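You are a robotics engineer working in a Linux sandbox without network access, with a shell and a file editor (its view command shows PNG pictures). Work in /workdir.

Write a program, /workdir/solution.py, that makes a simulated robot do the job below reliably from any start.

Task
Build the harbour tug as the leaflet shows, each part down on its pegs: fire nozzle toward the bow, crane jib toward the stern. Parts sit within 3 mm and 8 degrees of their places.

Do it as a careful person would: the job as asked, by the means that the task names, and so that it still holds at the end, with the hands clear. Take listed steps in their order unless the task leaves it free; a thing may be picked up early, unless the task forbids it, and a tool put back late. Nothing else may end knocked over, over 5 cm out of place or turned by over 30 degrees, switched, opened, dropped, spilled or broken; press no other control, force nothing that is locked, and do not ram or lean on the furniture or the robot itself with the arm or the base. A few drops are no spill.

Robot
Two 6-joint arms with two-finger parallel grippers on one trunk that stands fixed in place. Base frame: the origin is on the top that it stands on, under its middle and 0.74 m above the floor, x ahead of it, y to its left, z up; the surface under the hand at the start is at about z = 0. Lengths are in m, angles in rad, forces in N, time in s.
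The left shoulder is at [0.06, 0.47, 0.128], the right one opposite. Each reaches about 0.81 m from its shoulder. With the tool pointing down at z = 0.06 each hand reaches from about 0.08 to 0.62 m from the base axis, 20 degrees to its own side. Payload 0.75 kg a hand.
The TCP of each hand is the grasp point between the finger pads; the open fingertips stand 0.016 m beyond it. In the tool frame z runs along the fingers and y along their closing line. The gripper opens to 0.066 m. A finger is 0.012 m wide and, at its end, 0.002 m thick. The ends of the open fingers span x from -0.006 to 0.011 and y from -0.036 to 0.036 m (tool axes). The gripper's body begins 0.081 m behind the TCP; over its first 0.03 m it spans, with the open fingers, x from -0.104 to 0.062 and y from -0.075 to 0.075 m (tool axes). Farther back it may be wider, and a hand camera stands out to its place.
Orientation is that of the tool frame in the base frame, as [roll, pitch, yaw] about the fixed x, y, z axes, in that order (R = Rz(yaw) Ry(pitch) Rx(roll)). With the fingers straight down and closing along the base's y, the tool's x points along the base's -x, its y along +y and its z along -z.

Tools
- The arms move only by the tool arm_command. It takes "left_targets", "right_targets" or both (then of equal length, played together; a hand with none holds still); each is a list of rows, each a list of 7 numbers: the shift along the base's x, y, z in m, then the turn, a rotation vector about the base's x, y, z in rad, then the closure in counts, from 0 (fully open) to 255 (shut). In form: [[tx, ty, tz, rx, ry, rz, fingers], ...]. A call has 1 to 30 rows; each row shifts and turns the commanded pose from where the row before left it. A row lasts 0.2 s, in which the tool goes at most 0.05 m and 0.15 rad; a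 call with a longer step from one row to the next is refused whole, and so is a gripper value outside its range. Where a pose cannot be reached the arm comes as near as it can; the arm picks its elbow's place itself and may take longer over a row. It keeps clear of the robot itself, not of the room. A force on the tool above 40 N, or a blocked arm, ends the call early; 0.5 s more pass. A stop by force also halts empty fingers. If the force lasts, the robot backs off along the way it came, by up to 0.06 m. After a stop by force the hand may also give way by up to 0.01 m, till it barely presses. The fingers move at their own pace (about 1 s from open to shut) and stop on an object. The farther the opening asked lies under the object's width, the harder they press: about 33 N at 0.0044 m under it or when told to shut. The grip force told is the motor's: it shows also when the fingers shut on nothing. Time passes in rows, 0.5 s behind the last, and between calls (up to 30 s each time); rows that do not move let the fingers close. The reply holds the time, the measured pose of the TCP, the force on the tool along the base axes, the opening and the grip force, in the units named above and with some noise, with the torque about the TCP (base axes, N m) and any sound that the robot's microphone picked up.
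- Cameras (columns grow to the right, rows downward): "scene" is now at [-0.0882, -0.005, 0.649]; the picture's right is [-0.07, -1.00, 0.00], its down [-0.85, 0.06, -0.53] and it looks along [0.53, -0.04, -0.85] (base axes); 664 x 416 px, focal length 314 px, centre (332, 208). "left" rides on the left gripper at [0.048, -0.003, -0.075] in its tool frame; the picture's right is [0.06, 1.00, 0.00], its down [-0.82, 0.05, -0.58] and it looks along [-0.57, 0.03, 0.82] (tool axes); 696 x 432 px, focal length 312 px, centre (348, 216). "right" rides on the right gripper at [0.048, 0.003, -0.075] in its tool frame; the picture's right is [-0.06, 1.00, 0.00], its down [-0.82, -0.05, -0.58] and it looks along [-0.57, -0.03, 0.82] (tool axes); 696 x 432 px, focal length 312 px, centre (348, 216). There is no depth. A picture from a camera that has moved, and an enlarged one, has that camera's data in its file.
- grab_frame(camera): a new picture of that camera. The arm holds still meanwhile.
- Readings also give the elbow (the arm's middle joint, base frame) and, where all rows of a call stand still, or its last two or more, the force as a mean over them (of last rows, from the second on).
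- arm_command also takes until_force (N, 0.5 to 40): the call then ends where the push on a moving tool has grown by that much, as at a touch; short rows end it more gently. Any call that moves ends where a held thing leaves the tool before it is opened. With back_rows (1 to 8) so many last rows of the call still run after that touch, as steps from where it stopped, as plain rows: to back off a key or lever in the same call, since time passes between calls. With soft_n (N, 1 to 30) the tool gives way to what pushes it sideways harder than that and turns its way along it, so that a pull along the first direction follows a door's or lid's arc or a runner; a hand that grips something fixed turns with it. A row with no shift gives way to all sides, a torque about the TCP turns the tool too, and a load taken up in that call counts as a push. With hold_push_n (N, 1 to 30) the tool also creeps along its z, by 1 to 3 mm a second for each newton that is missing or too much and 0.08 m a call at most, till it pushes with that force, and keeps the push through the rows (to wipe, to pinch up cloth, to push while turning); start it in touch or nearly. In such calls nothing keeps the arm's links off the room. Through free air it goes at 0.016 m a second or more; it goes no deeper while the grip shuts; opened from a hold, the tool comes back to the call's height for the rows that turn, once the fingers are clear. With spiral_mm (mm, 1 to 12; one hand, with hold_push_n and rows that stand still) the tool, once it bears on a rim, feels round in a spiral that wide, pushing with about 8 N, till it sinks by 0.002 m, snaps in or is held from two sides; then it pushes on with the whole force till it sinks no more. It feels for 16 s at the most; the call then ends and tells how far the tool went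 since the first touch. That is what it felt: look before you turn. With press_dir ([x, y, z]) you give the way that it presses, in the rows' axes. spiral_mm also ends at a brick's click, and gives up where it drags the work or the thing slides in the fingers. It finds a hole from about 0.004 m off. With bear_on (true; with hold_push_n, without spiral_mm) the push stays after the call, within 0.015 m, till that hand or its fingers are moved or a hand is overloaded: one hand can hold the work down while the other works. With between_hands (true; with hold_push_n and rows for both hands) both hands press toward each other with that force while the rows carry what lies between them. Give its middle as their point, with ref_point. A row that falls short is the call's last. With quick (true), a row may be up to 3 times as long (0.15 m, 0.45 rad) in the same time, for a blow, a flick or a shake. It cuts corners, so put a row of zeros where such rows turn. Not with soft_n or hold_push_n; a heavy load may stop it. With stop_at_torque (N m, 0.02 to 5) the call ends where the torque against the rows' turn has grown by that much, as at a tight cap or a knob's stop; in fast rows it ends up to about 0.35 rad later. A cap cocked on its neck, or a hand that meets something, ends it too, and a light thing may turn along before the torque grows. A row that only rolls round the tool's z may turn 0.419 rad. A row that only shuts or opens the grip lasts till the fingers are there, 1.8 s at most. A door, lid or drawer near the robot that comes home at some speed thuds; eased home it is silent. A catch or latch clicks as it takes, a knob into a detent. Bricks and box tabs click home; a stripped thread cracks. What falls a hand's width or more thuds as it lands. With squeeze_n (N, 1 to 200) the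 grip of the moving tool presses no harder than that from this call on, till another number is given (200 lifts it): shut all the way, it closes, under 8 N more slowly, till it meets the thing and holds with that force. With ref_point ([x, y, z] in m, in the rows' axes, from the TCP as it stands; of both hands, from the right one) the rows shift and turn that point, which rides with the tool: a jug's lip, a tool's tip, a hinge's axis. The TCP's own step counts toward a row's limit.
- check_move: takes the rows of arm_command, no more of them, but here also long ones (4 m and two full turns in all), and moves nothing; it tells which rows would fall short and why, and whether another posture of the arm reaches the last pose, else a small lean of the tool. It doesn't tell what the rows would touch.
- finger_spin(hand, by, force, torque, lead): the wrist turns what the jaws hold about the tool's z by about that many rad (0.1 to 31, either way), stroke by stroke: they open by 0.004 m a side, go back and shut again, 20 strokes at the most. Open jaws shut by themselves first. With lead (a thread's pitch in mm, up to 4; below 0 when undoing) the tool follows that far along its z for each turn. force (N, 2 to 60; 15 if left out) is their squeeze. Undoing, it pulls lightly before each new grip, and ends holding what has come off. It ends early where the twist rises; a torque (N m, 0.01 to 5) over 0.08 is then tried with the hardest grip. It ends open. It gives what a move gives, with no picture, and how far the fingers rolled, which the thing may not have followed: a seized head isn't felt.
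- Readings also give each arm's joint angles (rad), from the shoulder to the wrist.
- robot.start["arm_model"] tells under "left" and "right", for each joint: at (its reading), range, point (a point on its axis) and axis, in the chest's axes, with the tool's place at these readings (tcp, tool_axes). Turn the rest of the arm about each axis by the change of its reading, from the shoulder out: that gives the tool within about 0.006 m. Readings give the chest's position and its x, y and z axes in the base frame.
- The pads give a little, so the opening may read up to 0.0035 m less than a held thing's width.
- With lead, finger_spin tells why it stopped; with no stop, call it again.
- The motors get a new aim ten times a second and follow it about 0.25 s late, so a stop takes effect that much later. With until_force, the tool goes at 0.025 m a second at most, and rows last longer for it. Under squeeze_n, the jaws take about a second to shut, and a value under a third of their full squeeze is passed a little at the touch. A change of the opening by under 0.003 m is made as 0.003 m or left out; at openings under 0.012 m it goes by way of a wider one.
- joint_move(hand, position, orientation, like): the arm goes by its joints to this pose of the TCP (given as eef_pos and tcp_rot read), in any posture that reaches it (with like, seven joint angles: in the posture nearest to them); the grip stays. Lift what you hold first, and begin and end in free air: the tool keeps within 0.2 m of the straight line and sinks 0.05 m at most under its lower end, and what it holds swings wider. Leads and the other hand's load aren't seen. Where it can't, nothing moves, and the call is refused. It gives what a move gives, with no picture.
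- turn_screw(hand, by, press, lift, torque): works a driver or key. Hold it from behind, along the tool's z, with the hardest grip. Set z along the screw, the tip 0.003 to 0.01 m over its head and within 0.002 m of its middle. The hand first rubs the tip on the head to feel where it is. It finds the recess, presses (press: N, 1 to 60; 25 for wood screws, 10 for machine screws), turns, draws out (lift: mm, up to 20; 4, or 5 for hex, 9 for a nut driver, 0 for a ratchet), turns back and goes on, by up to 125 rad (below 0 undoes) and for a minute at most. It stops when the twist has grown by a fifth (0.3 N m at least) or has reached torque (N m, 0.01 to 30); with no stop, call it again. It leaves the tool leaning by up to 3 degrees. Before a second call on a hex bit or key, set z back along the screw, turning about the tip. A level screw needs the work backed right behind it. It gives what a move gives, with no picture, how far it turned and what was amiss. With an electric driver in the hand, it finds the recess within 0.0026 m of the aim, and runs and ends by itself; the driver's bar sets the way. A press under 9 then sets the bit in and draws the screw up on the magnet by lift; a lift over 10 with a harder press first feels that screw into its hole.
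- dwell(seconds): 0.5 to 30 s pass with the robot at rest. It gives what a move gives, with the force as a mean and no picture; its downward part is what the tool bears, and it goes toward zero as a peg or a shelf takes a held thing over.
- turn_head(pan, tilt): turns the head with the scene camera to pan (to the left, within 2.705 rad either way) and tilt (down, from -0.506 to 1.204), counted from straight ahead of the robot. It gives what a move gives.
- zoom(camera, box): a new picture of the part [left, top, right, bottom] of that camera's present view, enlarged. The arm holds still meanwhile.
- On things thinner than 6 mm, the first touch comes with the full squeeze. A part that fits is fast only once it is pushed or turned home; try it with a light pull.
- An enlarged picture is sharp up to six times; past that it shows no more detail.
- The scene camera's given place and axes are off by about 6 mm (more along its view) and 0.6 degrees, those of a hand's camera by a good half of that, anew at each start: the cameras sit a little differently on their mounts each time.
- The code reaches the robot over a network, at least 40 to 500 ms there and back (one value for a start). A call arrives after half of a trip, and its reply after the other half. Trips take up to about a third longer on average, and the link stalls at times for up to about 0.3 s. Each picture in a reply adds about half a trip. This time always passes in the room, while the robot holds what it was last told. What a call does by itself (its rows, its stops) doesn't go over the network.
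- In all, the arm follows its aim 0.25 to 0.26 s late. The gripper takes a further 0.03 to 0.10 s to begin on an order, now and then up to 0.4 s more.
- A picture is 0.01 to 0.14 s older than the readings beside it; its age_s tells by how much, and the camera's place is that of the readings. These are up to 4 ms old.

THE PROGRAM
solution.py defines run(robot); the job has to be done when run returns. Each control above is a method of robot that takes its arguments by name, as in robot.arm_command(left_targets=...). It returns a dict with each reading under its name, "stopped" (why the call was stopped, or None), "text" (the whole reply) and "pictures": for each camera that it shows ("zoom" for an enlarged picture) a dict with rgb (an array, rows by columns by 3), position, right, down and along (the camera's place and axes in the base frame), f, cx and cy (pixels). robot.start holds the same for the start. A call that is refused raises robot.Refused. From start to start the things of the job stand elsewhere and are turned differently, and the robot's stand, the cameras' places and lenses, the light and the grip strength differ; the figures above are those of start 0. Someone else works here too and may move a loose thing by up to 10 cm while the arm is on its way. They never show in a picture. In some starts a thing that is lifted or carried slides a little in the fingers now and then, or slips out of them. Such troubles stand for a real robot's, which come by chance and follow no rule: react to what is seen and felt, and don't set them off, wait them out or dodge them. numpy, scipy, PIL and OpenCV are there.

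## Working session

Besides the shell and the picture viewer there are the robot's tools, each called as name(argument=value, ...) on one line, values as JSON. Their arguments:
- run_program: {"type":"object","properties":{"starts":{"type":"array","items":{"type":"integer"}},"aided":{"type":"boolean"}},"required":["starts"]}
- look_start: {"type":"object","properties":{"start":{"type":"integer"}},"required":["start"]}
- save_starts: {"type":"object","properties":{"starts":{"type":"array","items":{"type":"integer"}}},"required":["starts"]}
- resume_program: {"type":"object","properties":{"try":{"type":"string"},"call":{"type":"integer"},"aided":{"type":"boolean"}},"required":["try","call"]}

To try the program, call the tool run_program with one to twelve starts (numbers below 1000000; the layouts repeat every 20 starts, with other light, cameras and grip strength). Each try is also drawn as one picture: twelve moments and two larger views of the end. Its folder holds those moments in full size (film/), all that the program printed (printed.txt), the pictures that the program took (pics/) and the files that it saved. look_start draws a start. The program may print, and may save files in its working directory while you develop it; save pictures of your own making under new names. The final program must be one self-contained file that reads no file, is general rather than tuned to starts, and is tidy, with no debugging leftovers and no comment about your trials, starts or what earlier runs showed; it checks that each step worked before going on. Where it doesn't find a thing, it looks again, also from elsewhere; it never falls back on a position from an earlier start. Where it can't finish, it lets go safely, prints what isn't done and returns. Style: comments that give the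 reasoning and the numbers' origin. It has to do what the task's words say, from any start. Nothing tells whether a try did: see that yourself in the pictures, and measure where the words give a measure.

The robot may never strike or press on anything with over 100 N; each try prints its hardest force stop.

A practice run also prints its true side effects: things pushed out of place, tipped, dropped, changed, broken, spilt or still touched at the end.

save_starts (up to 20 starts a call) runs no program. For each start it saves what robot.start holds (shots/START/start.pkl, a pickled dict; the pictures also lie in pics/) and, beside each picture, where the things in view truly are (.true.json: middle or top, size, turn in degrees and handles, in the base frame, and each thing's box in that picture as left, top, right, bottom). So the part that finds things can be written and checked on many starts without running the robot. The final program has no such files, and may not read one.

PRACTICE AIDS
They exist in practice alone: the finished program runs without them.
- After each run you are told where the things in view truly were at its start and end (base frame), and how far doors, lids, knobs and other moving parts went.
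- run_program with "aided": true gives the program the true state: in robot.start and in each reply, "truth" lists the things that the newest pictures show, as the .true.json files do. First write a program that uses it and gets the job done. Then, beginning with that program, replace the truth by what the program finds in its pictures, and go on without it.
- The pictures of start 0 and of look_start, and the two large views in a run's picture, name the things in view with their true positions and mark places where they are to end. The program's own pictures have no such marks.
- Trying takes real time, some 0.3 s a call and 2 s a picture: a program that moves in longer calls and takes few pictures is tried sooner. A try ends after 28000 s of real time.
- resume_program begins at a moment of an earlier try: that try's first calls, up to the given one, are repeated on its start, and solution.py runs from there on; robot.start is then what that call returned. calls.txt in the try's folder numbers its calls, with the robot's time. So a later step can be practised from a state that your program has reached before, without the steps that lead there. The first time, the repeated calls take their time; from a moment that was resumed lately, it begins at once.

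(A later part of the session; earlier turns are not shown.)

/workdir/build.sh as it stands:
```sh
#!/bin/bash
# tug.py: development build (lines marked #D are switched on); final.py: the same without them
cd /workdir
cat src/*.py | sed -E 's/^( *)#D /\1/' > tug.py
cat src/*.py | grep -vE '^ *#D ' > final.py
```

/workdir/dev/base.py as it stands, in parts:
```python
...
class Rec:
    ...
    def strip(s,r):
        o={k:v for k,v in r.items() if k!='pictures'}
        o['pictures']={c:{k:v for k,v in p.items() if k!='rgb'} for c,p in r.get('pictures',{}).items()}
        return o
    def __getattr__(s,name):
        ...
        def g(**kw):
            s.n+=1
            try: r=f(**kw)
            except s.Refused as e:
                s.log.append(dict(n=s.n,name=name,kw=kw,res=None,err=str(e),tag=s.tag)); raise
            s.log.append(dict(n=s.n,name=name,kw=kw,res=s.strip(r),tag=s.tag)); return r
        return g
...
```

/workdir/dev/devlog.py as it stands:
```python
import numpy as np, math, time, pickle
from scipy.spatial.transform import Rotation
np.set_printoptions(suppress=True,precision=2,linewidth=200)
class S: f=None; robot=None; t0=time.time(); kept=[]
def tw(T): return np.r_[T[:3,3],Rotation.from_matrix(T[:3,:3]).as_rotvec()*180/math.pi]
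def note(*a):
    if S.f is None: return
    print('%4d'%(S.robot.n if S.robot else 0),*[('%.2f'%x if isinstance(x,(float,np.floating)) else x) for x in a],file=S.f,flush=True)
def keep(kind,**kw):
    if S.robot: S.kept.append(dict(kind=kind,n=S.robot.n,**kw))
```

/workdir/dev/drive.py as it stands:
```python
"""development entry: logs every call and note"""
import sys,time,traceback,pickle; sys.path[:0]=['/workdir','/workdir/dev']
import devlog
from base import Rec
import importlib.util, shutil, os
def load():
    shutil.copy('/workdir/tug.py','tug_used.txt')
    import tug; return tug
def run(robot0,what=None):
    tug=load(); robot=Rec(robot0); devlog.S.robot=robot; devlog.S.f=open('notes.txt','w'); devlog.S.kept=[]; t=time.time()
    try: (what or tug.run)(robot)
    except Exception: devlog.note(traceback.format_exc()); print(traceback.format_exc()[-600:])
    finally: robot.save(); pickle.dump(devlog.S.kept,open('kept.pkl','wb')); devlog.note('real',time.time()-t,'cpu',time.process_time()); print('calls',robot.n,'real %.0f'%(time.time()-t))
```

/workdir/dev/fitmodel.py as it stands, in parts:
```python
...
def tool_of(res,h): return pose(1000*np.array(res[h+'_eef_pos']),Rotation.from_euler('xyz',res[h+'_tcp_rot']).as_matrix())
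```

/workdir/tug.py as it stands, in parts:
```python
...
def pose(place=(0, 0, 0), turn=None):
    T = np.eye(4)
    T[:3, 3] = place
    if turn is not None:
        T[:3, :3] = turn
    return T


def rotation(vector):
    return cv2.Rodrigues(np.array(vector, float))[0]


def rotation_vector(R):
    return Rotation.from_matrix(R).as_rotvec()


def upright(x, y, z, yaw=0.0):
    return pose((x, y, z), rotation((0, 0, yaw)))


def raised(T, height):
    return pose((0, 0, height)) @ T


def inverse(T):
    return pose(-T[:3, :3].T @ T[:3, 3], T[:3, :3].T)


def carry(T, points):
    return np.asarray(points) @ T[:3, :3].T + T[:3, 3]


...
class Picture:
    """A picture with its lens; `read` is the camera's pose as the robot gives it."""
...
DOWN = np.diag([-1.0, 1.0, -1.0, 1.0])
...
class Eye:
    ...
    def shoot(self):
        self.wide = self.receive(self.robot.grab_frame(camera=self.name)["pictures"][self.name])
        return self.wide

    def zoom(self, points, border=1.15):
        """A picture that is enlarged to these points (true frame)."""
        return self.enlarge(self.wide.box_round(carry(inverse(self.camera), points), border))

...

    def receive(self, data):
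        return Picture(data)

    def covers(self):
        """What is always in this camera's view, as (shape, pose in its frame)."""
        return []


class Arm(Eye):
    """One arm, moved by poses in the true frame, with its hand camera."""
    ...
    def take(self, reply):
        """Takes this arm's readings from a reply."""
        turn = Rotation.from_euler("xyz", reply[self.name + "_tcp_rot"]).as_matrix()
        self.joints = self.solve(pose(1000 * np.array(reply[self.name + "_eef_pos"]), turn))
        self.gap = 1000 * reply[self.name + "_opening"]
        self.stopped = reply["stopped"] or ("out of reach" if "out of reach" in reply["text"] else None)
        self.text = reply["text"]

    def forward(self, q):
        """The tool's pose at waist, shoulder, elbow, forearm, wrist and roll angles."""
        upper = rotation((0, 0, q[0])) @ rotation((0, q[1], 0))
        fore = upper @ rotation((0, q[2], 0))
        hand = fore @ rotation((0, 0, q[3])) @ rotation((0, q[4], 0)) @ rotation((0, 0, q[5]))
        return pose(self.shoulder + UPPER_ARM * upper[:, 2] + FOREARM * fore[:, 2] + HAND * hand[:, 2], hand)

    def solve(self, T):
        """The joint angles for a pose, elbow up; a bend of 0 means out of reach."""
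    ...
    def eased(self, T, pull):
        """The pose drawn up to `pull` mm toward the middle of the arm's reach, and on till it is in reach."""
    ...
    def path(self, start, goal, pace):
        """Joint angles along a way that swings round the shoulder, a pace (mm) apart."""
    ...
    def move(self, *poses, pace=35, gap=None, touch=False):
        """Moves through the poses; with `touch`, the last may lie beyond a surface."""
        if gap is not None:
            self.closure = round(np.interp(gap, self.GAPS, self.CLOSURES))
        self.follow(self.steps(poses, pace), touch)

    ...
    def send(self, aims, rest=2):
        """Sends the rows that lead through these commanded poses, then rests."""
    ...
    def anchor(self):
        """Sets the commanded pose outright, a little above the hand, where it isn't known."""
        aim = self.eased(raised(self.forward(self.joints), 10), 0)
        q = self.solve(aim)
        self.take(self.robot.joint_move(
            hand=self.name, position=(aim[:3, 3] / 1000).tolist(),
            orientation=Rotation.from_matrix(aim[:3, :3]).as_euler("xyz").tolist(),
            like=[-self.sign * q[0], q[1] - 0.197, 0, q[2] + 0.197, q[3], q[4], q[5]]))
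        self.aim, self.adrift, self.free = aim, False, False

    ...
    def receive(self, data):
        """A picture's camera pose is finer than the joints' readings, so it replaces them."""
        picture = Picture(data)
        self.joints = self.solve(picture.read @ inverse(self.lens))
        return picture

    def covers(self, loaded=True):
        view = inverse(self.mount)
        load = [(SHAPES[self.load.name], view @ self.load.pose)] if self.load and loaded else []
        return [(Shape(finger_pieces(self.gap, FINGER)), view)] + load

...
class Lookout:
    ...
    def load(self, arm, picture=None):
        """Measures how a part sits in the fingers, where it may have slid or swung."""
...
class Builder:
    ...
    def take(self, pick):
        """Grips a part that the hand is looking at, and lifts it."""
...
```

```bash
cd /workdir && cat > dev/lag.py <<'E'
from fitmodel import *
import devlog
def moves(run,side):
    d=glob.glob(f'/workdir/runs/{run}*')[0]; L=pickle.load(open(d+'/log.pkl','rb'))
    class R: start=dict(L[0]['res'],pictures={c:dict(p,rgb=np.zeros((2,2,3))) for c,p in L[0]['res']['pictures'].items()})
    a=Arm(R,side); aim=None; out=[]; q=a.joints
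    for e in L[1:]:
        r=e['res']
        if not r: continue
        if e['name']=='joint_move' and e['kw']['hand']==side:
            aim=pose(1000*np.array(e['kw']['position']),Rotation.from_euler('xyz',e['kw']['orientation']).as_matrix()); q=a.solve(tool_of(r,side))
        if e['name']=='arm_command' and side+'_targets' in e['kw']:
            C=[a.solve(aim)]
            for row in e['kw'][side+'_targets']:
                aim=pose(aim[:3,3]+1000*np.array(row[:3]),rotation(row[3:6])@aim[:3,:3]); C.append(a.solve(aim))
            q1=a.solve(tool_of(r,side)); out.append(dict(n=e['n'],C=np.array(C),q0=q,q1=q1,gap=r[side+'_opening']*1000,clock=r['clock'],stopped=r['stopped'],force=r[side+'_force'])); q=q1
            if r['stopped']: aim=tool_of(r,side)
    return a,out
if __name__=='__main__':
    a,M=moves(sys.argv[1],sys.argv[2]); np.set_printoptions(precision=0,formatter={'float':lambda x:'%5.0f'%x if abs(x)>99 else '%5.1f'%x})
    for m in M:
        if int(sys.argv[3])<=m['n']<=int(sys.argv[4]): print(m['n'],'%2d'%(len(m['C'])-3),'dcmd',(m['C'][-1]-m['C'][0])[:5]*1000,'dq',(m['q1']-m['q0'])[:5]*1000,'lag',(m['C'][-1]-m['q1'])[:5]*1000,'q %.2f %.2f'%tuple(m['q1'][1:3]))
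E
./py dev/lag.py 016 right 130 335
```

```text
133 28 dcmd [  514   640  -666   204   164] dq [  514   627  -649   204   160] lag [ 11.5   0.4 -12.0   0.8  -2.7] q 0.36 0.83
134  4 dcmd [ 77.1   105  -147  32.5  58.2] dq [ 84.8   106  -148  29.3  61.3] lag [  3.8  -0.3 -11.5   4.0  -5.9] q 0.47 0.68
135  8 dcmd [  0.5   332   328 -43.5  -653] dq [ -3.9   327   337 -36.9  -650] lag [  8.2   5.0 -20.7  -2.6  -9.4] q 0.79 1.02
138  2 dcmd [ 12.7  17.7  80.9   9.1 -82.3] dq [ 14.6  18.6  69.1   6.2 -87.4] lag [  6.3   4.1  -8.9   0.2  -4.4] q 0.81 1.09
139  3 dcmd [ 11.3  17.8  64.0   4.5 -83.1] dq [  9.5  19.2  64.2   3.8 -84.7] lag [  8.1   2.7  -9.1   1.0  -2.8] q 0.83 1.15
140  2 dcmd [  4.5 -57.2 -42.5  -5.7  53.4] dq [  6.2 -28.6 -27.7  -3.0  47.6] lag [  6.3 -25.9 -23.9  -1.8   3.0] q 0.80 1.12
141  3 dcmd [ -1.1  61.0  39.4   7.0 -51.5] dq [  0.6  30.9  27.0  -0.2 -50.2] lag [  4.6   4.3 -11.5   5.5   1.6] q 0.83 1.15
142  1 dcmd [  0.0   0.0   0.0   0.0   0.0] dq [  0.0   1.4   1.9   3.3   0.9] lag [  4.6   2.8 -13.4   2.2   0.7] q 0.83 1.15
143  4 dcmd [ -7.9 -68.9 -46.1  -7.2  66.7] dq [ -4.9 -38.5 -38.9  -2.4  66.6] lag [  1.6 -27.6 -20.6  -2.6   0.8] q 0.80 1.11
147  3 dcmd [  0.0 -76.6  -181  -3.1   250] dq [ -1.4 -81.9  -173  -3.7   246] lag [  2.9 -22.3 -28.2  -2.1   4.0] q 0.71 0.94
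148 18 dcmd [  730   146  -193  -201  -356] dq [  735   117  -187  -201  -359] lag [ -2.3   6.5 -34.5  -2.3   6.5] q 0.83 0.75
149  1 dcmd [ -7.6   5.1 -10.6  -0.3  13.4] dq [ -5.8   9.7 -17.5  -1.4  16.8] lag [ -4.1   1.9 -27.7  -1.2   3.1] q 0.84 0.74
150  3 dcmd [  2.5  -0.7  93.5   1.1 -83.1] dq [ -0.8  -1.5  97.1   0.5 -89.6] lag [ -0.8   2.7 -31.3  -0.6   9.5] q 0.84 0.83
153  2 dcmd [  4.9  11.9  27.6   0.7 -46.6] dq [  0.0  10.0  16.1   0.4 -36.1] lag [  4.1   4.6 -19.8  -0.3  -1.0] q 0.85 0.85
154  2 dcmd [  4.3 -40.4 -47.4  -0.6  46.7] dq [  4.0  -7.3 -36.6   1.3  37.9] lag [  4.3 -28.6 -30.5  -2.2   7.9] q 0.84 0.81
155  2 dcmd [ -0.0  42.8  64.5  -1.7 -56.0] dq [  2.5  11.6  45.0  -3.2 -43.6] lag [  1.8   2.7 -11.0  -0.7  -4.6] q 0.85 0.86
156  3 dcmd [ -6.7 -41.7 -69.8   5.4  62.8] dq [ -2.6 -16.2 -45.9   3.3  55.0] lag [ -2.3 -22.9 -35.0   1.4   3.2] q 0.84 0.81
157  3 dcmd [ -0.9  47.2  57.8  -5.2 -58.1] dq [ -1.8  11.2  53.6  -0.2 -64.8] lag [ -1.4  13.1 -30.8  -3.6   9.9] q 0.85 0.87
158  6 dcmd [  0.8   8.8  28.2  -0.6 -36.6] dq [ -1.0  10.2  20.5  -0.1 -34.7] lag [  0.4  11.7 -23.0  -4.1   8.0] q 0.86 0.89
161  1 dcmd [  0.0  -4.0 -15.7   0.9   5.4] dq [ -0.4   1.8  -4.0   0.8   6.2] lag [  0.8   5.9 -34.8  -4.1   7.2] q 0.86 0.88
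162  1 dcmd [  0.0   0.0   0.0   0.0   0.0] dq [  0.8  -0.2  -5.4  -1.1   5.6] lag [  0.0   6.1 -29.3  -3.0   1.6] q 0.86 0.88
163  2 dcmd [  1.4 -43.3 -22.7   0.2  31.5] dq [  0.9 -15.2 -19.7  -7.1  26.1] lag [  0.5 -22.0 -32.4   4.2   7.1] q 0.84 0.86
164  4 dcmd [  0.0 -18.1 -83.5  -1.4  96.8] dq [  0.0 -11.3 -89.5   1.6   103] lag [  0.5 -28.8 -26.4   1.3   1.0] q 0.83 0.77
168 12 dcmd [ -872  -579   908   268 -96.7] dq [ -870  -595   893   265 -96.9] lag [ -1.6 -12.5 -11.9   3.7   1.2] q 0.24 1.66
169  2 dcmd [  3.7   101   109  27.7  -183] dq [ -1.1  82.6   112  31.3  -184] lag [  3.3   5.4 -14.7   0.1   1.9] q 0.32 1.77
172  2 dcmd [ 13.3  54.5  25.1  27.6 -84.0] dq [ 12.0  54.9  21.7  21.6 -80.5] lag [  4.5   5.1 -11.3   6.1  -1.7] q 0.38 1.79
173  3 dcmd [ 21.4  61.3  23.8  23.5 -85.9] dq [ 18.6  59.3  23.7  22.5 -81.7] lag [  7.4   7.1 -11.2   7.1  -5.9] q 0.43 1.82
174  2 dcmd [  6.2 -55.6 -34.2 -19.7  51.7] dq [  7.3 -29.0 -23.1 -13.8  46.6] lag [  6.2 -19.6 -22.2   1.2  -0.8] q 0.41 1.80
175  2 dcmd [ -0.8  57.7  34.8  21.0 -56.3] dq [ -0.8  31.8  25.1  24.7 -53.1] lag [  6.3   6.3 -12.5  -2.5  -4.0] q 0.44 1.82
176  2 dcmd [ -7.6 -58.0 -36.1 -26.6  58.6] dq [ -5.3 -34.3 -29.0 -26.9  56.6] lag [  3.9 -17.4 -19.5  -2.2  -2.0] q 0.40 1.79
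177  2 dcmd [  5.1  59.7  36.2  24.7 -57.9] dq [ -0.1  31.0  24.6  13.8 -46.0] lag [  9.2  11.4  -7.9   8.6 -13.9] q 0.43 1.82
178  1 dcmd [  0.0   0.0   0.0   0.0   0.0] dq [  0.4   0.5   3.8   7.8  -7.0] lag [  8.7  10.9 -11.8   0.8  -6.9] q 0.43 1.82
179  3 dcmd [ -0.3 -71.9 -41.2 -27.8  75.6] dq [  0.4 -45.0 -32.6 -22.6  74.3] lag [  8.0 -16.1 -20.4  -4.4  -5.7] q 0.39 1.79
183  3 dcmd [ -4.6  -138  -171 -52.0   297] dq [ -2.7  -137  -171 -54.7   296] lag [  6.2 -18.0 -19.6  -1.6  -4.7] q 0.25 1.62
184 11 dcmd [  758   698 -1059  -247   202] dq [  765   682 -1051  -246   188] lag [ -1.1  -1.5 -27.5  -2.1   9.3] q 0.93 0.57
185  1 dcmd [ -7.0 -39.8  -3.7  -0.2   7.8] dq [ -8.4 -11.3 -13.1  -1.0  16.3] lag [  0.4 -30.0 -18.1  -1.4   0.8] q 0.92 0.55
186  3 dcmd [  7.3  33.7   103   1.1 -89.4] dq [  2.4  -5.8   111   0.9 -93.7] lag [  5.3   9.4 -26.0  -1.2   5.1] q 0.92 0.66
189  2 dcmd [ -1.0   4.8  48.2   7.2 -58.0] dq [  3.6   5.9  56.7  -2.1 -64.8] lag [  0.6   8.3 -34.6   8.1  11.9] q 0.92 0.72
190  5 dcmd [ -4.2   5.7  32.8   3.8 -38.5] dq [ -2.8   9.0  18.1   4.0 -26.9] lag [ -0.8   5.0 -19.9   8.0   0.2] q 0.93 0.74
193  1 dcmd [  0.1  -0.3 -16.1  -0.0  11.4] dq [ -0.7   0.1  -0.5   2.4   0.5] lag [  0.1   4.7 -35.5   5.6  11.1] q 0.93 0.74
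194  1 dcmd [  0.0   0.0   0.0   0.0   0.0] dq [  0.6  -1.3   2.8  -2.2  -3.6] lag [ -0.5   6.0 -38.2   7.8  14.7] q 0.93 0.74
195  2 dcmd [  0.7 -41.0 -26.4  -1.0  32.2] dq [  0.0  -7.2 -32.5   2.3  41.8] lag [  0.2 -27.9 -32.1   4.5   5.1] q 0.92 0.71
196  4 dcmd [  0.0  32.2  -102  -1.7   105] dq [  0.6  -2.1 -78.2   4.1  85.5] lag [ -0.4   6.4 -56.0  -1.3  24.3] q 0.92 0.63
200  7 dcmd [  0.1  -368 -94.8   1.0   443] dq [  1.4  -343  -124  -1.0   460] lag [ -1.8 -18.6 -26.5   0.6   7.4] q 0.58 0.50
201 15 dcmd [-1264  -833   987 -30.5   134] dq [-1280  -845   960 -31.4   144] lag [ 14.1  -6.8   0.1   1.4  -2.5] q -0.27 1.46
202  1 dcmd [ 14.6  -1.5  11.6   7.4  -8.6] dq [  7.6   0.4   8.4   9.8   2.1] lag [ 21.1  -8.7   3.2  -1.1 -13.2] q -0.27 1.47
236  7 dcmd [  521   153  -139  -8.8 -21.7] dq [  532   138  -121  -9.4 -25.2] lag [ 10.3   6.6 -15.0  -0.4  -9.7] q -0.13 1.35
237  8 dcmd [  0.8  85.1   816   1.2  -889] dq [  5.8  78.1   806  -0.9  -887] lag [  5.3  13.6  -5.4   1.6 -12.0] q -0.05 2.16
240  3 dcmd [ -6.8  71.1  42.5   5.3  -112] dq [-10.5  73.7  40.5   7.3  -109] lag [  9.0  11.0  -3.4  -0.3 -15.1] q 0.02 2.20
241  4 dcmd [  5.2  77.5  43.7  -5.6  -122] dq [  2.2  78.2  46.9  -0.9  -131] lag [ 12.0  10.3  -6.5  -5.0  -5.7] q 0.10 2.25
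242  2 dcmd [  5.6 -66.2 -34.6  -0.8  81.1] dq [ 11.2 -47.4 -21.8  -6.8  73.5] lag [  6.4  -8.5 -19.3   1.0   1.9] q 0.06 2.22
243  2 dcmd [ -2.9  64.5  40.6   7.8 -82.7] dq [ -5.9  46.2  23.6  10.1 -70.2] lag [  9.5   9.8  -2.3  -1.4 -10.7] q 0.10 2.25
244  1 dcmd [  0.0   0.0   0.0   0.0   0.0] dq [  0.1   0.3   1.6  -0.5  -3.9] lag [  9.4   9.6  -3.9  -0.8  -6.8] q 0.10 2.25
245  3 dcmd [ -2.8 -79.4 -54.8  -7.7   111] dq [ -2.1 -61.4 -40.1  -6.5   104] lag [  8.6  -8.5 -18.6  -2.1   0.5] q 0.04 2.21
249  3 dcmd [ -3.9  -168  -207   0.0   371] dq [  1.2  -171  -203   0.8   375] lag [  3.5  -5.5 -22.6  -2.9  -4.0] q -0.13 2.01
250 26 dcmd [  737   899 -1161   2.8   281] dq [  739   893 -1159   1.8   277] lag [  1.8   0.5 -24.5  -1.9   0.5] q 0.76 0.85
251  1 dcmd [ -4.0 -37.8   0.0  -0.3  -7.6] dq [ -0.5 -11.6  -0.6   0.4  -8.8] lag [ -1.6 -25.7 -23.9  -2.6   1.8] q 0.75 0.85
252  3 dcmd [  0.3  44.5  78.1  -0.1 -65.7] dq [ -0.5  15.2  66.1  -1.4 -60.3] lag [ -0.8   3.6 -11.9  -1.3  -3.7] q 0.77 0.91
255  2 dcmd [  1.4   7.7  46.8   4.4 -61.2] dq [ -0.1   2.1  62.4   0.4 -72.5] lag [  0.8   9.2 -27.4   2.6   7.6] q 0.77 0.98
256  3 dcmd [  5.2 -40.6 -68.3  -0.4  69.1] dq [  3.5  -7.2 -59.7  -1.0  65.9] lag [  2.5 -24.2 -36.0   3.3  10.8] q 0.76 0.92
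257  2 dcmd [  0.3  43.6  57.1   0.6 -58.5] dq [ -0.3  11.2  42.3   4.1 -52.3] lag [  3.1   8.2 -21.2  -0.1   4.6] q 0.77 0.96
258  2 dcmd [ -1.1 -44.9 -51.4  -4.8  55.2] dq [  1.3 -18.4 -33.0  -4.9  48.2] lag [  0.7 -18.2 -39.5  -0.1  11.6] q 0.75 0.92
259  2 dcmd [ -3.1  47.2  53.7   5.7 -57.8] dq [ -1.0  17.7  42.4   4.7 -54.8] lag [ -1.4  11.3 -28.2   0.9   8.6] q 0.77 0.97
260  3 dcmd [ -2.4 -45.4 -61.2  -6.8  63.0] dq [ -1.2 -10.8 -61.5  -4.7  67.0] lag [ -2.7 -23.3 -27.9  -1.2   4.5] q 0.76 0.91
261  3 dcmd [ -0.7  42.5  62.9   6.1 -62.8] dq [ -0.5  11.7  58.2   2.4 -58.7] lag [ -2.8   7.4 -23.2   2.5   0.4] q 0.77 0.96
262  3 dcmd [  0.1 -41.0 -67.7  -0.9  63.2] dq [ -3.2 -10.6 -55.6   3.0  52.4] lag [  0.5 -23.0 -35.2  -1.4  11.2] q 0.76 0.91
263  5 dcmd [ -0.0  -8.7  -103  -0.0   108] dq [  0.7  -8.2  -112  -1.9   118] lag [ -0.2 -23.5 -26.3   0.5   1.7] q 0.75 0.80
265  2 dcmd [ -0.1  -238   391   0.0  -146] dq [  0.9  -239   376   0.2  -141] lag [ -1.3 -22.7 -11.6   0.3  -3.0] q 0.51 1.17
266 20 dcmd [  172  -539   688  -7.7  -128] dq [  169  -561   689  -7.3  -128] lag [  2.0  -0.3 -13.2  -0.1  -2.9] q -0.05 1.86
267  4 dcmd [ -0.3  11.4   366   4.6  -364] dq [  3.9  -6.2   362   0.1  -361] lag [ -2.3  17.2  -9.7   4.5  -6.0] q -0.05 2.22
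270  4 dcmd [ -4.0  86.5  55.4   1.1  -139] dq [  0.8  88.8  54.9  -1.5  -138] lag [ -7.0  14.9  -9.2   7.1  -7.5] q 0.04 2.28
271  6 dcmd [ -3.3  35.2  17.2   2.8 -50.3] dq [ -7.2  28.7  15.6   9.2 -45.9] lag [ -3.0  21.4  -7.6   0.7 -12.0] q 0.06 2.29
272  1 dcmd [  0.0 -25.5  -4.5  -0.0  15.6] dq [ -0.3  -0.8   0.3  -2.2   5.7] lag [ -2.8  -3.3 -12.3   2.8  -2.1] q 0.06 2.30
273  1 dcmd [  0.0   0.0   0.0   0.0   0.0] dq [  2.9  -0.9   1.1  -5.7  -1.8] lag [ -5.6  -2.3 -13.3   8.5  -0.4] q 0.06 2.30
274  2 dcmd [  0.5 -35.1 -31.4   3.6  51.4] dq [ -0.2 -37.6 -24.1   7.2  55.4] lag [ -4.9   0.2 -20.6   4.9  -4.3] q 0.02 2.27
275  4 dcmd [  3.6  -140  -112  -2.3   248] dq [ -0.8  -138  -112   1.5   248] lag [ -0.5  -1.8 -21.5   1.2  -4.4] q -0.11 2.16
277  2 dcmd [ -0.2   135  -196  -0.2  73.2] dq [ -5.2   122  -192   1.1  64.3] lag [  4.5  11.2 -26.1  -0.1   4.5] q 0.01 1.97
278  4 dcmd [  282 -70.9  92.6  -286 -98.8] dq [  286 -54.5  71.5  -280 -85.9] lag [  0.0  -5.1  -5.1  -6.1  -8.4] q -0.05 2.04
279  3 dcmd [  0.6  -132   268 -24.6  -125] dq [  6.1  -143   271 -29.7  -121] lag [ -5.5   5.6  -8.1  -1.0 -12.3] q -0.19 2.31
282  3 dcmd [-33.6  88.6  47.5 -29.8  -122] dq [-31.1  74.2  47.9 -21.8  -119] lag [ -8.1  20.1  -8.5  -9.1 -15.9] q -0.11 2.36
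283  4 dcmd [-34.7   101  34.6 -49.8  -136] dq [-29.9   104  38.5 -57.0  -139] lag [-12.9  16.9 -12.4  -2.0 -12.5] q -0.01 2.40
284  2 dcmd [-10.8 -67.5 -43.0  41.8  83.7] dq [-16.6 -55.7 -29.8  36.8  72.2] lag [ -7.1   5.1 -25.6   3.1  -1.0] q -0.07 2.37
285  2 dcmd [  2.8  71.5  42.8 -41.5 -88.0] dq [ -0.0  57.7  23.0 -29.2 -73.7] lag [ -4.3  18.9  -5.8  -9.3 -15.3] q -0.01 2.39
286  1 dcmd [  0.0   0.0   0.0   0.0   0.0] dq [  0.7   0.6   1.8  -1.2  -1.8] lag [ -4.9  18.3  -7.7  -8.1 -13.4] q -0.01 2.39
287  3 dcmd [ 11.9 -92.0 -51.5  49.7   119] dq [ 15.7 -77.5 -41.2  42.8   118] lag [ -8.8   3.8 -17.9  -1.2 -12.1] q -0.09 2.35
291  4 dcmd [  7.6  32.5  -395  76.7   359] dq [  2.8  22.2  -384  70.6   344] lag [ -4.1  14.1 -28.8   4.9   3.4] q -0.06 1.97
292  6 dcmd [ -298   586  -729  -3.6   251] dq [ -300   594  -730  -0.4   251] lag [ -2.8   6.3 -27.7   1.7   4.0] q 0.53 1.24
293  2 dcmd [ -0.3   225  -364   3.8   134] dq [ -1.8   227  -366   2.3   135] lag [ -1.3   4.2 -26.3   3.2   2.9] q 0.76 0.87
294  2 dcmd [  1.0   5.1  75.8  -7.2 -73.7] dq [ -0.2   8.2  54.8  -0.7 -62.7] lag [ -0.1   1.0  -5.2  -3.3  -8.1] q 0.77 0.93
297  2 dcmd [  0.6   8.5  50.6  -3.1 -55.7] dq [ -0.3   6.0  57.1  -2.7 -60.2] lag [  0.8   3.6 -11.8  -3.7  -3.5] q 0.77 0.98
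298  6 dcmd [  0.9  11.4  28.1  -1.8 -37.7] dq [  0.6   2.9  34.0  -4.0 -41.8] lag [  1.1  12.1 -17.7  -1.5   0.6] q 0.77 1.02
301  1 dcmd [  0.0  -8.5  -8.9   0.1   3.4] dq [  0.7  -0.2   0.8  -2.1  -0.7] lag [  0.4   3.8 -27.4   0.6   4.7] q 0.77 1.02
302  1 dcmd [  0.0   0.0   0.0   0.0   0.0] dq [ -0.4  -0.2   0.3   2.0  -0.4] lag [  0.8   4.0 -27.8  -1.4   5.1] q 0.77 1.02
303  3 dcmd [ -0.3 -40.6 -24.0   6.5  31.0] dq [  0.6 -15.1 -17.0   0.5  28.5] lag [ -0.1 -21.5 -34.8   4.6   7.7] q 0.76 1.00
304  4 dcmd [  0.0 -19.1 -73.6   2.2  88.7] dq [  0.5 -18.0 -74.2   2.1  89.1] lag [ -0.6 -22.6 -34.2   4.7   7.3] q 0.74 0.93
308  1 dcmd [  0.0  -6.3 -55.6   1.2  59.1] dq [  0.6 -10.7 -55.2   7.3  61.3] lag [ -1.2 -18.3 -34.6  -1.4   5.0] q 0.73 0.87
309 25 dcmd [-1097  -678   956   261  -250] dq [-1102  -677   913   258  -232] lag [  3.5 -19.3   8.3   1.7 -12.4] q 0.05 1.79
310  3 dcmd [  5.0   121   168  -6.3  -269] dq [ -0.4  97.5   172  -0.7  -266] lag [  8.9   3.9   4.9  -3.9 -15.1] q 0.15 1.96
313  2 dcmd [ -1.9  53.4  39.4   9.7 -96.1] dq [  0.3  49.5  47.2   7.2  -101] lag [  6.6   7.8  -3.0  -1.4  -9.7] q 0.20 2.00
314  3 dcmd [ -0.6  66.4  36.6  -7.6  -102] dq [ -6.1  64.6  37.6   1.7  -101] lag [ 12.1   9.6  -3.9 -10.7 -10.2] q 0.26 2.04
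315  1 dcmd [  0.0   0.0   0.0   0.0   0.0] dq [ -0.2   1.5   1.5  -9.7  -2.3] lag [ 12.3   8.1  -5.4  -1.0  -7.9] q 0.27 2.04
316  4 dcmd [  2.7 -74.2 -52.9   8.3  98.1] dq [ -0.4 -51.7 -44.9  11.6  95.9] lag [ 15.4 -14.5 -13.3  -4.2  -5.8] q 0.21 2.00
320  3 dcmd [-11.2  -143  -187  -3.2   329] dq [ -6.5  -142  -194  -0.8   336] lag [ 10.7 -15.7  -7.1  -6.6 -13.0] q 0.07 1.80
321 28 dcmd [  878  -104   127  -5.7 -13.2] dq [  886  -116   127 -13.2 -15.1] lag [  2.1  -4.6  -7.3   0.9 -11.2] q -0.04 1.93
322  2 dcmd [ 59.1  -7.5   8.1  -0.6  -0.7] dq [ 60.9  -6.2   6.6  -3.9  -3.8] lag [  0.4  -5.9  -5.8   4.2  -8.1] q -0.05 1.94
323  1 dcmd [ -5.9  18.7   1.5  13.2   0.1] dq [ -1.3  -0.1   6.6  11.7  -3.0] lag [ -4.2  12.9 -11.0   5.7  -4.9] q -0.05 1.94
324  3 dcmd [  0.6  26.9  49.2 -11.8 -79.2] dq [ -2.8  29.9  45.4  -5.2 -73.9] lag [ -0.9   9.9  -7.1  -0.9 -10.2] q -0.02 1.99
327  2 dcmd [  9.3  29.4  37.5  -5.9 -67.0] dq [  4.2  28.2  41.5  -7.9 -70.9] lag [  4.3  11.1 -11.1   1.1  -6.3] q 0.01 2.03
328  2 dcmd [  4.9 -45.8 -59.3   6.9  79.0] dq [  7.6 -30.3 -47.7   0.9  77.3] lag [  1.5  -4.5 -22.6   7.1  -4.5] q -0.02 1.98
329  2 dcmd [ -5.3  45.1  59.7  -0.2 -77.9] dq [  0.2  27.4  48.3   3.3 -73.3] lag [ -4.0  13.3 -11.2   3.7  -9.1] q 0.01 2.03
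330  2 dcmd [ -4.9 -41.7 -62.1  -7.6  76.5] dq [ -8.2 -21.0 -52.0  -2.6  68.4] lag [ -0.8  -7.4 -21.3  -1.3  -1.0] q -0.02 1.98
331  2 dcmd [  5.5  42.8  59.5   6.4 -74.2] dq [  4.9  25.0  49.4   0.3 -70.3] lag [ -0.1  10.3 -11.3   4.7  -4.9] q 0.01 2.03
332  6 dcmd [ -1.9  23.9  31.0   0.0 -56.0] dq [ -3.7  19.7  25.7   4.7 -51.0] lag [  1.6  14.5  -5.9   0.1  -9.9] q 0.03 2.06
335  1 dcmd [ -0.5  -7.3  -3.5   0.0  14.3] dq [  0.0   0.0   0.0   0.0   0.0] lag [  1.1   7.2  -9.5   0.1   4.3] q 0.03 2.06
```

```bash
cd /workdir && cat > /tmp/t.py <<'E'
from fitmodel import *
import devlog
np.set_printoptions(precision=2,suppress=True,linewidth=200)
L=pickle.load(open('runs/016_start20/log.pkl','rb'))
X=[np.r_[1000*np.array(e['res']['left_eef_pos']),1000*np.array(e['res']['left_joint angles']),1000*rotation_vector(tool_of(e['res'],'left')[:3,:3]@DOWN[:3,:3])] for e in L[135:198] if e['res'] and 'left_eef_pos' in e['res']]
print(len(X),np.std(X,0)); print(np.array(X)[:8])
for n in (153,160,161,162): print(L[n]['name'],L[n]['res']['text'][:1200],'\n')
E
./py /tmp/t.py
```

```text
41 [0.17 0.11 0.49 0.   1.05 0.   0.78 0.43 0.96 0.   0.03 2.1  0.53]
[[ 254.8   465.3   331.4   -14.   -487.      0.   1682.     38.   1930.     26.    -36.36  -16.52   28.3 ]
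 [ 254.6   465.5   331.9   -14.   -487.      0.   1681.     38.   1930.     26.    -36.35  -17.52   28.28]
 [ 254.5   465.5   332.    -14.   -487.      0.   1681.     40.   1930.     26.    -36.35  -17.52   28.28]
 [ 254.5   465.5   332.1   -14.   -487.      0.   1681.     40.   1930.     26.    -36.35  -17.52   28.28]
 [ 254.5   465.5   332.2   -14.   -487.      0.   1681.     40.   1930.     26.    -36.35  -17.52   28.28]
 [ 254.5   465.5   332.3   -14.   -487.      0.   1681.     40.   1930.     26.    -36.32  -19.52   28.24]
 [ 254.4   465.5   332.4   -14.   -489.      0.   1679.     40.   1930.     26.    -36.32  -19.52   28.24]
 [ 254.5   465.1   332.5   -14.   -489.      0.   1679.     40.   1930.     26.    -36.32  -19.52   28.24]]
arm_command clock: 293.3
left_eef_pos: [0.2543, 0.4652, 0.3328]
left_tcp_rot: [-3.105, 0.021, -3.113]
left_force: [0.3, 0.3, -0.1]
left_mean force: [0.66, 0.19, -0.26]
left_moment: [0.01, 0.02, 0.05]
left_opening: 0.0284
left_finger_force: 0.0
left_joint angles: [-0.014, -0.489, 0.0, 1.679, 0.04, 1.93, 0.026]
left_elbow: [-0.0282, 0.469, 0.4209]
right_eef_pos: [0.1883, 0.1004, 0.1009]
right_tcp_rot: [3.136, 0.293, -1.813]
right_force: [0.0, 1.4, 3.7]
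right_mean force: [0.45, 1.74, 3.23]
right_moment: [-0.23, -0.04, 0.04]
right_opening: 0.0123
right_finger_force: 25.4
right_joint angles: [1.351, 0.653, 0.0, 1.045, -0.002, 1.15, 0.019]
right_elbow: [0.1101, -0.2461, 0.3299]
right joints allow a turn about the tool's z of: [2.967, -2.967]
chest position: [0.0, -0.0, 0.128]
chest axes: [[1.0, 0.0, 0.0], [0.0, 1.0, 0.0], [0.0, 0.0, 1.0]]
head pan, tilt: [0.298, 0.949] 

zoom 3.02 times; it has an f, cx and cy of its own 

arm_command clock: 304.5
left_eef_pos: [0.2542, 0.4652, 0.333]
left_tcp_rot: [-3.105, 0.021, -3.113]
left_force: [0.0, -0.1, -0.3]
left_mean force: [0.67, -0.29, 0.04]
left_moment: [0.02, -0.02, 0.02]
left_opening: 0.0284
left_finger_force: 0.0
left_joint angles: [-0.014, -0.49, 0.0, 1.679, 0.04, 1.932, 0.026]
left_elbow: [-0.0289, 0.4691, 0.421]
right_eef_pos: [0.1876, 0.1009, 0.0852]
right_tcp_rot: [3.136, 0.293, -1.806]
right_force: [-2.8, -9.8, -1.5]
right_mean force: [-2.66, -8.92, -0.86]
right_moment: [0.11, -0.11, -0.02]
right_opening: 0.0123
right_finger_force: 24.9
right_joint angles: [1.351, 0.663, 0.0, 1.079, 0.0, 1.107, 0.014]
right_elbow: [0.1102, -0.2439, 0.3282]
right joints allow a turn about the tool's z of: [2.967, -2.967]
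chest position: [0.0, -0.0, 0.128]
chest axes: [[1.0, 0.0, 0.0], [0.0, 1.0, 0.0], [0.0, 0.0, 1.0]]
head pan, tilt: [0.298, 0.949] 

arm_command clock: 306.1
left_eef_pos: [0.2542, 0.4652, 0.333]
left_tcp_rot: [-3.105, 0.021, -3.113]
left_force: [0.3, -0.4, 0.8]
left_mean force: [0.52, -0.08, 0.14]
left_moment: [-0.02, 0.0, 0.04]
left_opening: 0.0284
left_finger_force: 0.0
left_joint angles: [-0.014, -0.49, 0.0, 1.679, 0.04, 1.932, 0.026]
left_elbow: [-0.0289, 0.4691, 0.421]
right_eef_pos: [0.1874, 0.1012, 0.0869]
right_tcp_rot: [3.135, 0.293, -1.812]
right_force: [-3.3, -12.5, -1.5]
right_mean force: [-2.87, -11.92, -1.47]
right_moment: [0.24, 0.01, 0.02]
right_opening: 0.0194
right_finger_force: 0.0
right_joint angles: [1.351, 0.663, 0.0, 1.073, 0.0, 1.114, 0.019]
right_elbow: [0.1102, -0.2439, 0.3282]
right joints allow a turn about the tool's z of: [2.967, -2.967]
chest position: [0.0, -0.0, 0.128]
chest axes: [[1.0, 0.0, 0.0], [0.0, 1.0, 0.0], [0.0, 0.0, 1.0]]
head pan, tilt: [0.298, 0.949] 
```

```bash
cd /workdir && cat > /tmp/t.py <<'E'
from lag import *
np.set_printoptions(precision=0,formatter={'float':lambda x:'%5.0f'%x if abs(x)>99 else '%5.1f'%x},linewidth=200)
L=pickle.load(open('runs/016_start20/log.pkl','rb'))
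for side in ('right','left'):
    a,M=moves('016',side); k=0
    for m in M:
        n=m['n']; qs=[]
        for e in L[n+1:n+4]:
            if e['name'] in('grab_frame','zoom') and e['kw']['camera']==side:
                p=list(e['res']['pictures'].values())[0]; qs.append(a.solve(Picture(dict(p,rgb=np.zeros((2,2,3)))).read@inverse(a.lens)))
            else: break
        if len(qs)>1 and n>100 and k<22:
            k+=1; print(side,n,'lag',(m['C'][-1]-m['q1'])[:5]*1000,'then',*[(q-m['q1'])[:5]*1000 for q in qs[:2]],'mm',a.forward(qs[1])[:3,3]-a.forward(m['q1'])[:3,3])
print({k:v for k,v in L[152]['res'].items() if k!='pictures'},L[152]['res']['pictures'])
E
./py /tmp/t.py
```

```text
right 135 lag [  8.2   5.0 -20.7  -2.6  -9.4] then [ -0.1  -3.5   5.1  -0.9  -1.0] [ -0.1  -3.6   5.3  -0.9  -1.4] mm [ -0.7  -0.7   0.3]
right 143 lag [  1.6 -27.6 -20.6  -2.6   0.8] then [ -0.4  -3.1   4.7  -1.7  -0.6] [ -0.4  -3.5   4.7  -1.6  -0.6] mm [ -0.5  -1.0   0.4]
right 150 lag [ -0.8   2.7 -31.3  -0.6   9.5] then [  1.4   0.3  -1.0  -0.3   2.5] [  1.3   0.0  -0.1  -0.3   2.1] mm [ -0.8  -0.2  -0.1]
right 158 lag [  0.4  11.7 -23.0  -4.1   8.0] then [  1.8  -1.4   1.6  -0.2   1.5] [  1.8  -1.5   1.7  -0.1   1.3] mm [ -1.1  -0.4   0.2]
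right 164 lag [  0.5 -28.8 -26.4   1.3   1.0] then [  1.6  -0.8  -0.5  -0.7   2.5] [  1.6  -1.1  -1.0  -0.7   2.8] mm [ -0.8  -0.2   0.9]
right 169 lag [  3.3   5.4 -14.7   0.1   1.9] then [  1.1  -3.8   3.5  -2.8   0.6] [  1.0  -4.1   3.9  -2.9   0.7] mm [ -1.2  -0.7   0.3]
right 179 lag [  8.0 -16.1 -20.4  -4.4  -5.7] then [  0.7  -2.3   1.9  -3.4   1.0] [  0.8  -2.4   1.3  -3.5   1.3] mm [ -0.5  -0.4   0.4]
right 186 lag [  5.3   9.4 -26.0  -1.2   5.1] then [  1.6  -0.0   1.0  -0.1   2.5] [  1.6   0.2   1.3  -0.1   2.2] mm [ -1.1  -0.4  -0.7]
right 190 lag [ -0.8   5.0 -19.9   8.0   0.2] then [  0.6  -1.5   2.6   1.8   0.4] [  0.5  -1.5   2.5   1.9   0.4] mm [ -0.8  -0.4  -0.0]
right 196 lag [ -0.4   6.4 -56.0  -1.3  24.3] then [  0.3   0.2  -1.6   1.5   4.3] [  0.3   0.0  -1.7   1.5   4.3] mm [ -0.6  -0.4   0.4]
right 237 lag [  5.3  13.6  -5.4   1.6 -12.0] then [  0.9   1.1  -1.5  -0.7   2.1] [  1.0   1.2  -1.6  -0.8   2.3] mm [ -0.0   0.1   0.1]
right 245 lag [  8.6  -8.5 -18.6  -2.1   0.5] then [  1.9  -0.9  -0.5  -0.4   2.3] [  1.7  -1.1  -0.9  -0.4   2.5] mm [ -0.2   0.3   0.5]
right 252 lag [ -0.8   3.6 -11.9  -1.3  -3.7] then [  1.7  -3.7   6.3  -1.4  -1.8] [  1.7  -3.5   6.3  -1.4  -1.7] mm [ -0.9  -0.8  -0.1]
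right 267 lag [ -2.3  17.2  -9.7   4.5  -6.0] then [  0.5   0.9  -1.5   1.8   2.0] [  0.4   0.7  -1.3   1.8   2.1] mm [ -0.4   0.0   0.1]
right 279 lag [ -5.5   5.6  -8.1  -1.0 -12.3] then [  1.2  -1.0  -0.7   2.0   1.5] [  1.3  -1.3  -0.4   2.0   1.6] mm [ -0.5  -0.2   0.3]
right 287 lag [ -8.8   3.8 -17.9  -1.2 -12.1] then [  2.0  -0.9   0.2   0.8   1.0] [  1.9  -1.0  -0.1   0.8   1.2] mm [ -0.5  -0.1   0.2]
right 294 lag [ -0.1   1.0  -5.2  -3.3  -8.1] then [ -0.0  -0.5  -0.2   1.2   1.3] [ -0.0  -0.3  -0.2   1.1   1.3] mm [ -0.2  -0.2   0.2]
right 298 lag [  1.1  12.1 -17.7  -1.5   0.6] then [  0.0  -1.2   1.2   0.9  -1.0] [  0.1  -1.2   1.2   0.6  -0.9] mm [ -0.2  -0.0   0.2]
right 304 lag [ -0.6 -22.6 -34.2   4.7   7.3] then [ -0.5  -0.8  -0.2   2.2   0.6] [ -0.5  -1.1  -0.3   2.2   0.5] mm [ -0.2  -0.0   0.5]
right 310 lag [  8.9   3.9   4.9  -3.9 -15.1] then [  0.4  -2.9   3.5  -1.5   1.3] [  0.5  -2.9   3.9  -1.5   1.0] mm [ -1.4  -0.5  -0.1]
right 316 lag [ 15.4 -14.5 -13.3  -4.2  -5.8] then [  1.0  -4.0   3.5  -2.7   0.1] [  1.3  -4.0   3.0  -2.7   0.2] mm [ -0.8  -0.3   0.5]
right 324 lag [ -0.9   9.9  -7.1  -0.9 -10.2] then [ -0.8  -3.4   2.8  -0.4  -0.0] [ -0.8  -3.3   2.7  -0.4   0.2] mm [ -0.0  -0.9   0.2]
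left 102 lag [  3.0   6.8  -6.2  -0.8  -4.3] then [  3.6  -1.6   1.7  -0.6  -0.6] [  3.4  -1.9   1.9  -0.6  -0.4] mm [ -0.3   0.6  -0.2]
left 108 lag [ 11.5  -7.7 -18.5  -6.1   6.9] then [  4.8  -0.9   0.9  -1.3  -0.1] [  5.0  -1.0   0.5  -1.3   0.1] mm [  0.1   0.6   0.1]
left 115 lag [  0.5  -3.1  -7.5   2.8   4.5] then [ -0.7   1.2  -0.2   1.1  -0.2] [ -0.7   1.4  -0.1   1.1  -0.3] mm [ -0.1  -0.1  -0.6]
left 119 lag [  0.1   0.0  -2.2   4.3  -3.1] then [ -0.8  -0.5   0.9   0.4  -0.4] [ -0.8  -0.5   1.2   0.5  -0.9] mm [ -0.3   0.0  -0.1]
left 125 lag [  2.1 -32.6 -16.0  -2.7   6.1] then [ -1.2  -0.2  -0.3   0.8   0.2] [ -1.0  -0.3  -0.5   0.9   0.1] mm [ -0.2  -0.2   0.3]
left 205 lag [  5.6  -6.3  -2.8  -0.5   2.5] then [  1.1  -2.0   2.4  -0.2  -1.2] [  0.7  -2.1   2.5  -0.2  -1.1] mm [ -0.2   0.5  -0.1]
left 211 lag [  8.5 -17.2 -16.2  -6.3   6.5] then [ -0.3  -1.8   2.0   0.9  -1.1] [  0.0  -2.0   1.7   0.9  -0.9] mm [ -0.1   0.4   0.1]
left 218 lag [  2.5  -4.1   0.3  -2.8  -2.1] then [  0.5  -0.3   1.0  -0.7  -0.5] [  0.6  -0.4   1.6  -0.7  -0.6] mm [  0.0   0.3  -0.3]
left 222 lag [  4.2  -5.7   5.2  -2.1  -9.3] then [ -0.1   0.4  -0.3  -0.3   1.2] [ -0.1   0.4  -0.3  -0.4   1.1] mm [ -0.2   0.1  -0.1]
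left 228 lag [  1.7 -29.0 -19.4  -0.2   6.7] then [  0.1   1.1  -1.6   0.6   1.3] [  0.1   0.8  -1.8   0.6   1.4] mm [  0.2  -0.1   0.2]
left 347 lag [  0.7   4.9  -8.8  -1.5   2.8] then [  5.6   1.6   1.1  -1.4  -0.4] [  5.6   1.8   1.2  -1.4  -0.6] mm [  0.9   1.1  -0.8]
left 353 lag [  5.8 -21.3 -17.1  -0.8   9.3] then [  3.1  -1.5   2.2   0.0  -2.0] [  3.1  -1.9   2.2   0.1  -2.1] mm [  0.6   0.7   0.0]
left 359 lag [ -2.1  -1.7  -7.2   5.3  -1.9] then [  0.6   0.4  -0.4  -0.7  -0.7] [  0.6   0.3   0.0  -0.7  -1.0] mm [  0.1  -0.1  -0.1]
left 406 lag [ -0.2  -2.1   0.8  -3.9  -8.5] then [  2.5   2.2  -2.0  -1.3   1.4] [  2.3   2.1  -1.5  -1.3   1.2] mm [  0.6  -0.2  -0.3]
left 412 lag [ -0.9 -24.5 -14.1   4.4   0.8] then [  1.8   0.5  -1.8  -1.8   0.9] [  1.8   0.0  -1.9  -1.6   1.1] mm [  0.5  -0.6   0.5]
left 420 lag [ -0.4  -9.7   4.6   8.0  -2.1] then [  3.2  -1.6   2.8  -1.7  -2.7] [  3.2  -1.3   3.0  -1.7  -2.9] mm [  1.1   0.7  -0.3]
left 424 lag [  2.3   0.6  -5.1  -0.7   5.3] then [  2.9  -0.7   0.4  -1.6  -0.7] [  2.8  -0.3  -0.3  -1.5  -0.2] mm [  1.1   0.4   0.2]
left 430 lag [  2.1 -38.8  -9.6  -2.1   2.8] then [  3.1  -1.4   2.4  -0.9  -3.0] [  3.1  -1.7   2.2  -0.9  -3.0] mm [  1.3   0.5   0.2]
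left 486 lag [ -0.8 -15.1   5.5  -2.3  -8.2] then [  1.4   2.8  -6.1  -0.7   4.5] [  1.4   3.0  -6.1  -0.7   4.5] mm [  0.9  -0.2   0.3]
left 492 lag [ -1.1 -47.4  -5.8  -3.3  -1.5] then [  1.4   3.3  -8.1   0.3   6.6] [  1.5   3.3  -8.5   0.3   6.7] mm [  1.1  -0.3   0.8]
left 499 lag [ -1.9 -12.1   6.0  -1.2  -6.2] then [  2.7   0.7  -2.2  -0.4   2.4] [  2.7   0.8  -2.1  -0.4   2.4] mm [  1.0   0.0   0.2]
left 503 lag [  0.6  -5.8   5.7   0.5  -8.1] then [  2.7   1.3  -2.0  -1.2   1.4] [  2.8   1.0  -1.5  -1.5   1.1] mm [  1.1  -0.1   0.1]
{'stopped': None, 'text': '2.06 times; it has an f, cx and cy of its own', '2.06 times; it has an f, cx and cy of its own': ''} {'zoom': {'position': array([  0.2,   0.0,   0.2]), 'right': array([ -1.0,   0.3,   0.0]), 'down': array([  0.2,   0.6,   0.8]), 'along': array([  0.2,   0.7,  -0.6]), 'f': 640.9, 'cx': 357.2, 'cy': 372.0, 'age_s': 0.074}}
```

```bash
cd /workdir && cat > /tmp/t.py <<'E'
from lag import *
np.set_printoptions(precision=2,suppress=True,linewidth=200)
for run in ('016','011'):
  L=pickle.load(open(glob.glob(f'runs/{run}*')[0]+'/log.pkl','rb'))
  for side in ('right','left'):
    a,M=moves(run,side); A=[];B=[];W=[];J=[]
    for m in M:
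        n=m['n']; e=L[min(n+1,len(L)-1)]
        if e['name']=='grab_frame' and e['kw']['camera']==side:
            C=Picture(dict(list(e['res']['pictures'].values())[0],rgb=np.zeros((2,2,3)))).read; T=tool_of(L[n]['res'],side)
            A.append(np.c_[np.eye(3),T[:3,:3]]); B.append(C[:3,3]-T[:3,3]); W.append(rotation_vector(C[:3,:3]@(T@a.lens)[:3,:3].T)*1000)
            j=L[n]['res'][side+'_joint angles']; q=np.array([-a.sign*j[0],j[1]+0.197,j[3]-0.197,j[4],j[5],j[6]]); J.append(a.forward(q)[:3,3]-T[:3,3])
    if not A: continue
    x=np.linalg.lstsq(np.vstack(A),np.concatenate(B),rcond=None)[0]; r=(np.vstack(A)@x-np.concatenate(B)).reshape(-1,3)
    print(run,side,len(A),'b',x[:3],'lens',x[3:],a.lens[:3,3],'res',r.std(0),np.abs(r).max(0),'rot',np.mean(W,0),np.std(W,0),'joints-tcp',np.mean(J,0),np.std(J,0))
E
./py /tmp/t.py
```

```text
016 right 38 b [-0.44 -0.44 -0.7 ] lens [ 47.97   2.86 -74.7 ] [ 48.41   2.44 -73.8 ] res [0.17 0.14 0.16] [0.35 0.4  0.53] rot [-0.88  0.71 -0.3 ] [1.18 0.96 0.64] joints-tcp [ 0.05  0.2  -0.25] [0.33 0.22 0.35]
016 left 36 b [ 0.65  0.23 -0.54] lens [ 48.04  -2.81 -74.72] [ 47.33  -2.4  -74.27] res [0.17 0.14 0.21] [0.35 0.27 0.62] rot [-0.29  0.59  0.24] [0.71 0.88 0.62] joints-tcp [33.77 19.41 -0.15] [49.64 29.65  0.32]
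011 right 20 b [ 0.65  0.18 -2.73] lens [ 47.96   2.88 -76.78] [ 47.19   3.12 -73.85] res [0.13 0.16 0.17] [0.27 0.41 0.38] rot [-1.5  -0.77 -1.02] [1.22 0.86 0.62] joints-tcp [ 0.18  0.08 -0.03] [0.23 0.29 0.28]
011 left 10 b [-0.62  0.08  3.6 ] lens [ 47.95  -2.87 -70.59] [ 48.51  -2.75 -74.39] res [0.14 0.14 0.15] [0.2  0.28 0.29] rot [-0.04 -1.35 -0.67] [1.19 1.41 0.56] joints-tcp [-3.81 -1.47 -0.19] [2.32 0.8  0.43]
```

```bash
cd /workdir && python3 - <<'E'
p='/workdir/src/40_arm.py'; s=open(p).read()
a=s.index("    def receive(self, data):\n        \"\"\"A picture's camera"); b=s.index("    def covers(self, loaded")
s=s[:a]+s[b:]
s=s.replace('''    def receive(self, data):
        return Picture(data)

''','').replace("self.receive(","Picture(")
s=s.replace('''        q = self.solve(aim)
        self.take(self.robot.joint_move(''','''        self.take(self.robot.joint_move(''').replace("like=[-self.sign * q[0], q[1] - 0.197, 0, q[2] + 0.197, q[3], q[4], q[5]]))","like=self.posture))")
s=s.replace('''        self.gap = 1000''','''        self.posture = list(reply[self.name + "_joint angles"])
        self.gap = 1000''')
open(p,'w').write(s)
p='/workdir/dev/base.py'; s=open(p).read()
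s=s.replace("            s.n+=1\n","            s.n+=1; t0=time.time()\n").replace("res=s.strip(r),tag=s.tag))","res=s.strip(r),tag=s.tag,t0=t0,t1=time.time()))")
open(p,'w').write(s)
E
./build.sh; cat > dev/exp6.py <<'E'
import drive
from tug import *
def go(robot):
    a=Arm(robot,'right'); a.anchor(); az=0.9; out=np.array([math.cos(az),math.sin(az),0])
    T=upright(*(a.shoulder[:2]+545*out[:2]),150,az)@DOWN
    a.move(a.eased(raised(T,60),0),T)
    def step(d,rows=1,rest=2): a.send([pose(np.array(d)*(k+1)/rows)@a.aim for k in range(rows)],rest)
    for k in range(4): a.send([],1)
    for k in range(10): step((0,0,-2))
    for k in range(14): step((0,0,2))
    for k in range(8): step(out)
    for k in range(12): step(-out)
    for rows in (2,6):
        for k in range(3): step((0,0,-30),rows); step((0,0,30),rows)
    a.shoot(); a.zoom(carry(a.tool,[(0,0,0),(9,9,9)])); a.shoot(); robot.dwell(seconds=5.0); a.send([],25)
def run(r): drive.run(r,go)
E
cat > solution.py <<'E'
import sys; sys.path[:0]=['/workdir','/workdir/dev']
from exp6 import run
E
```

```text
(no output)
```

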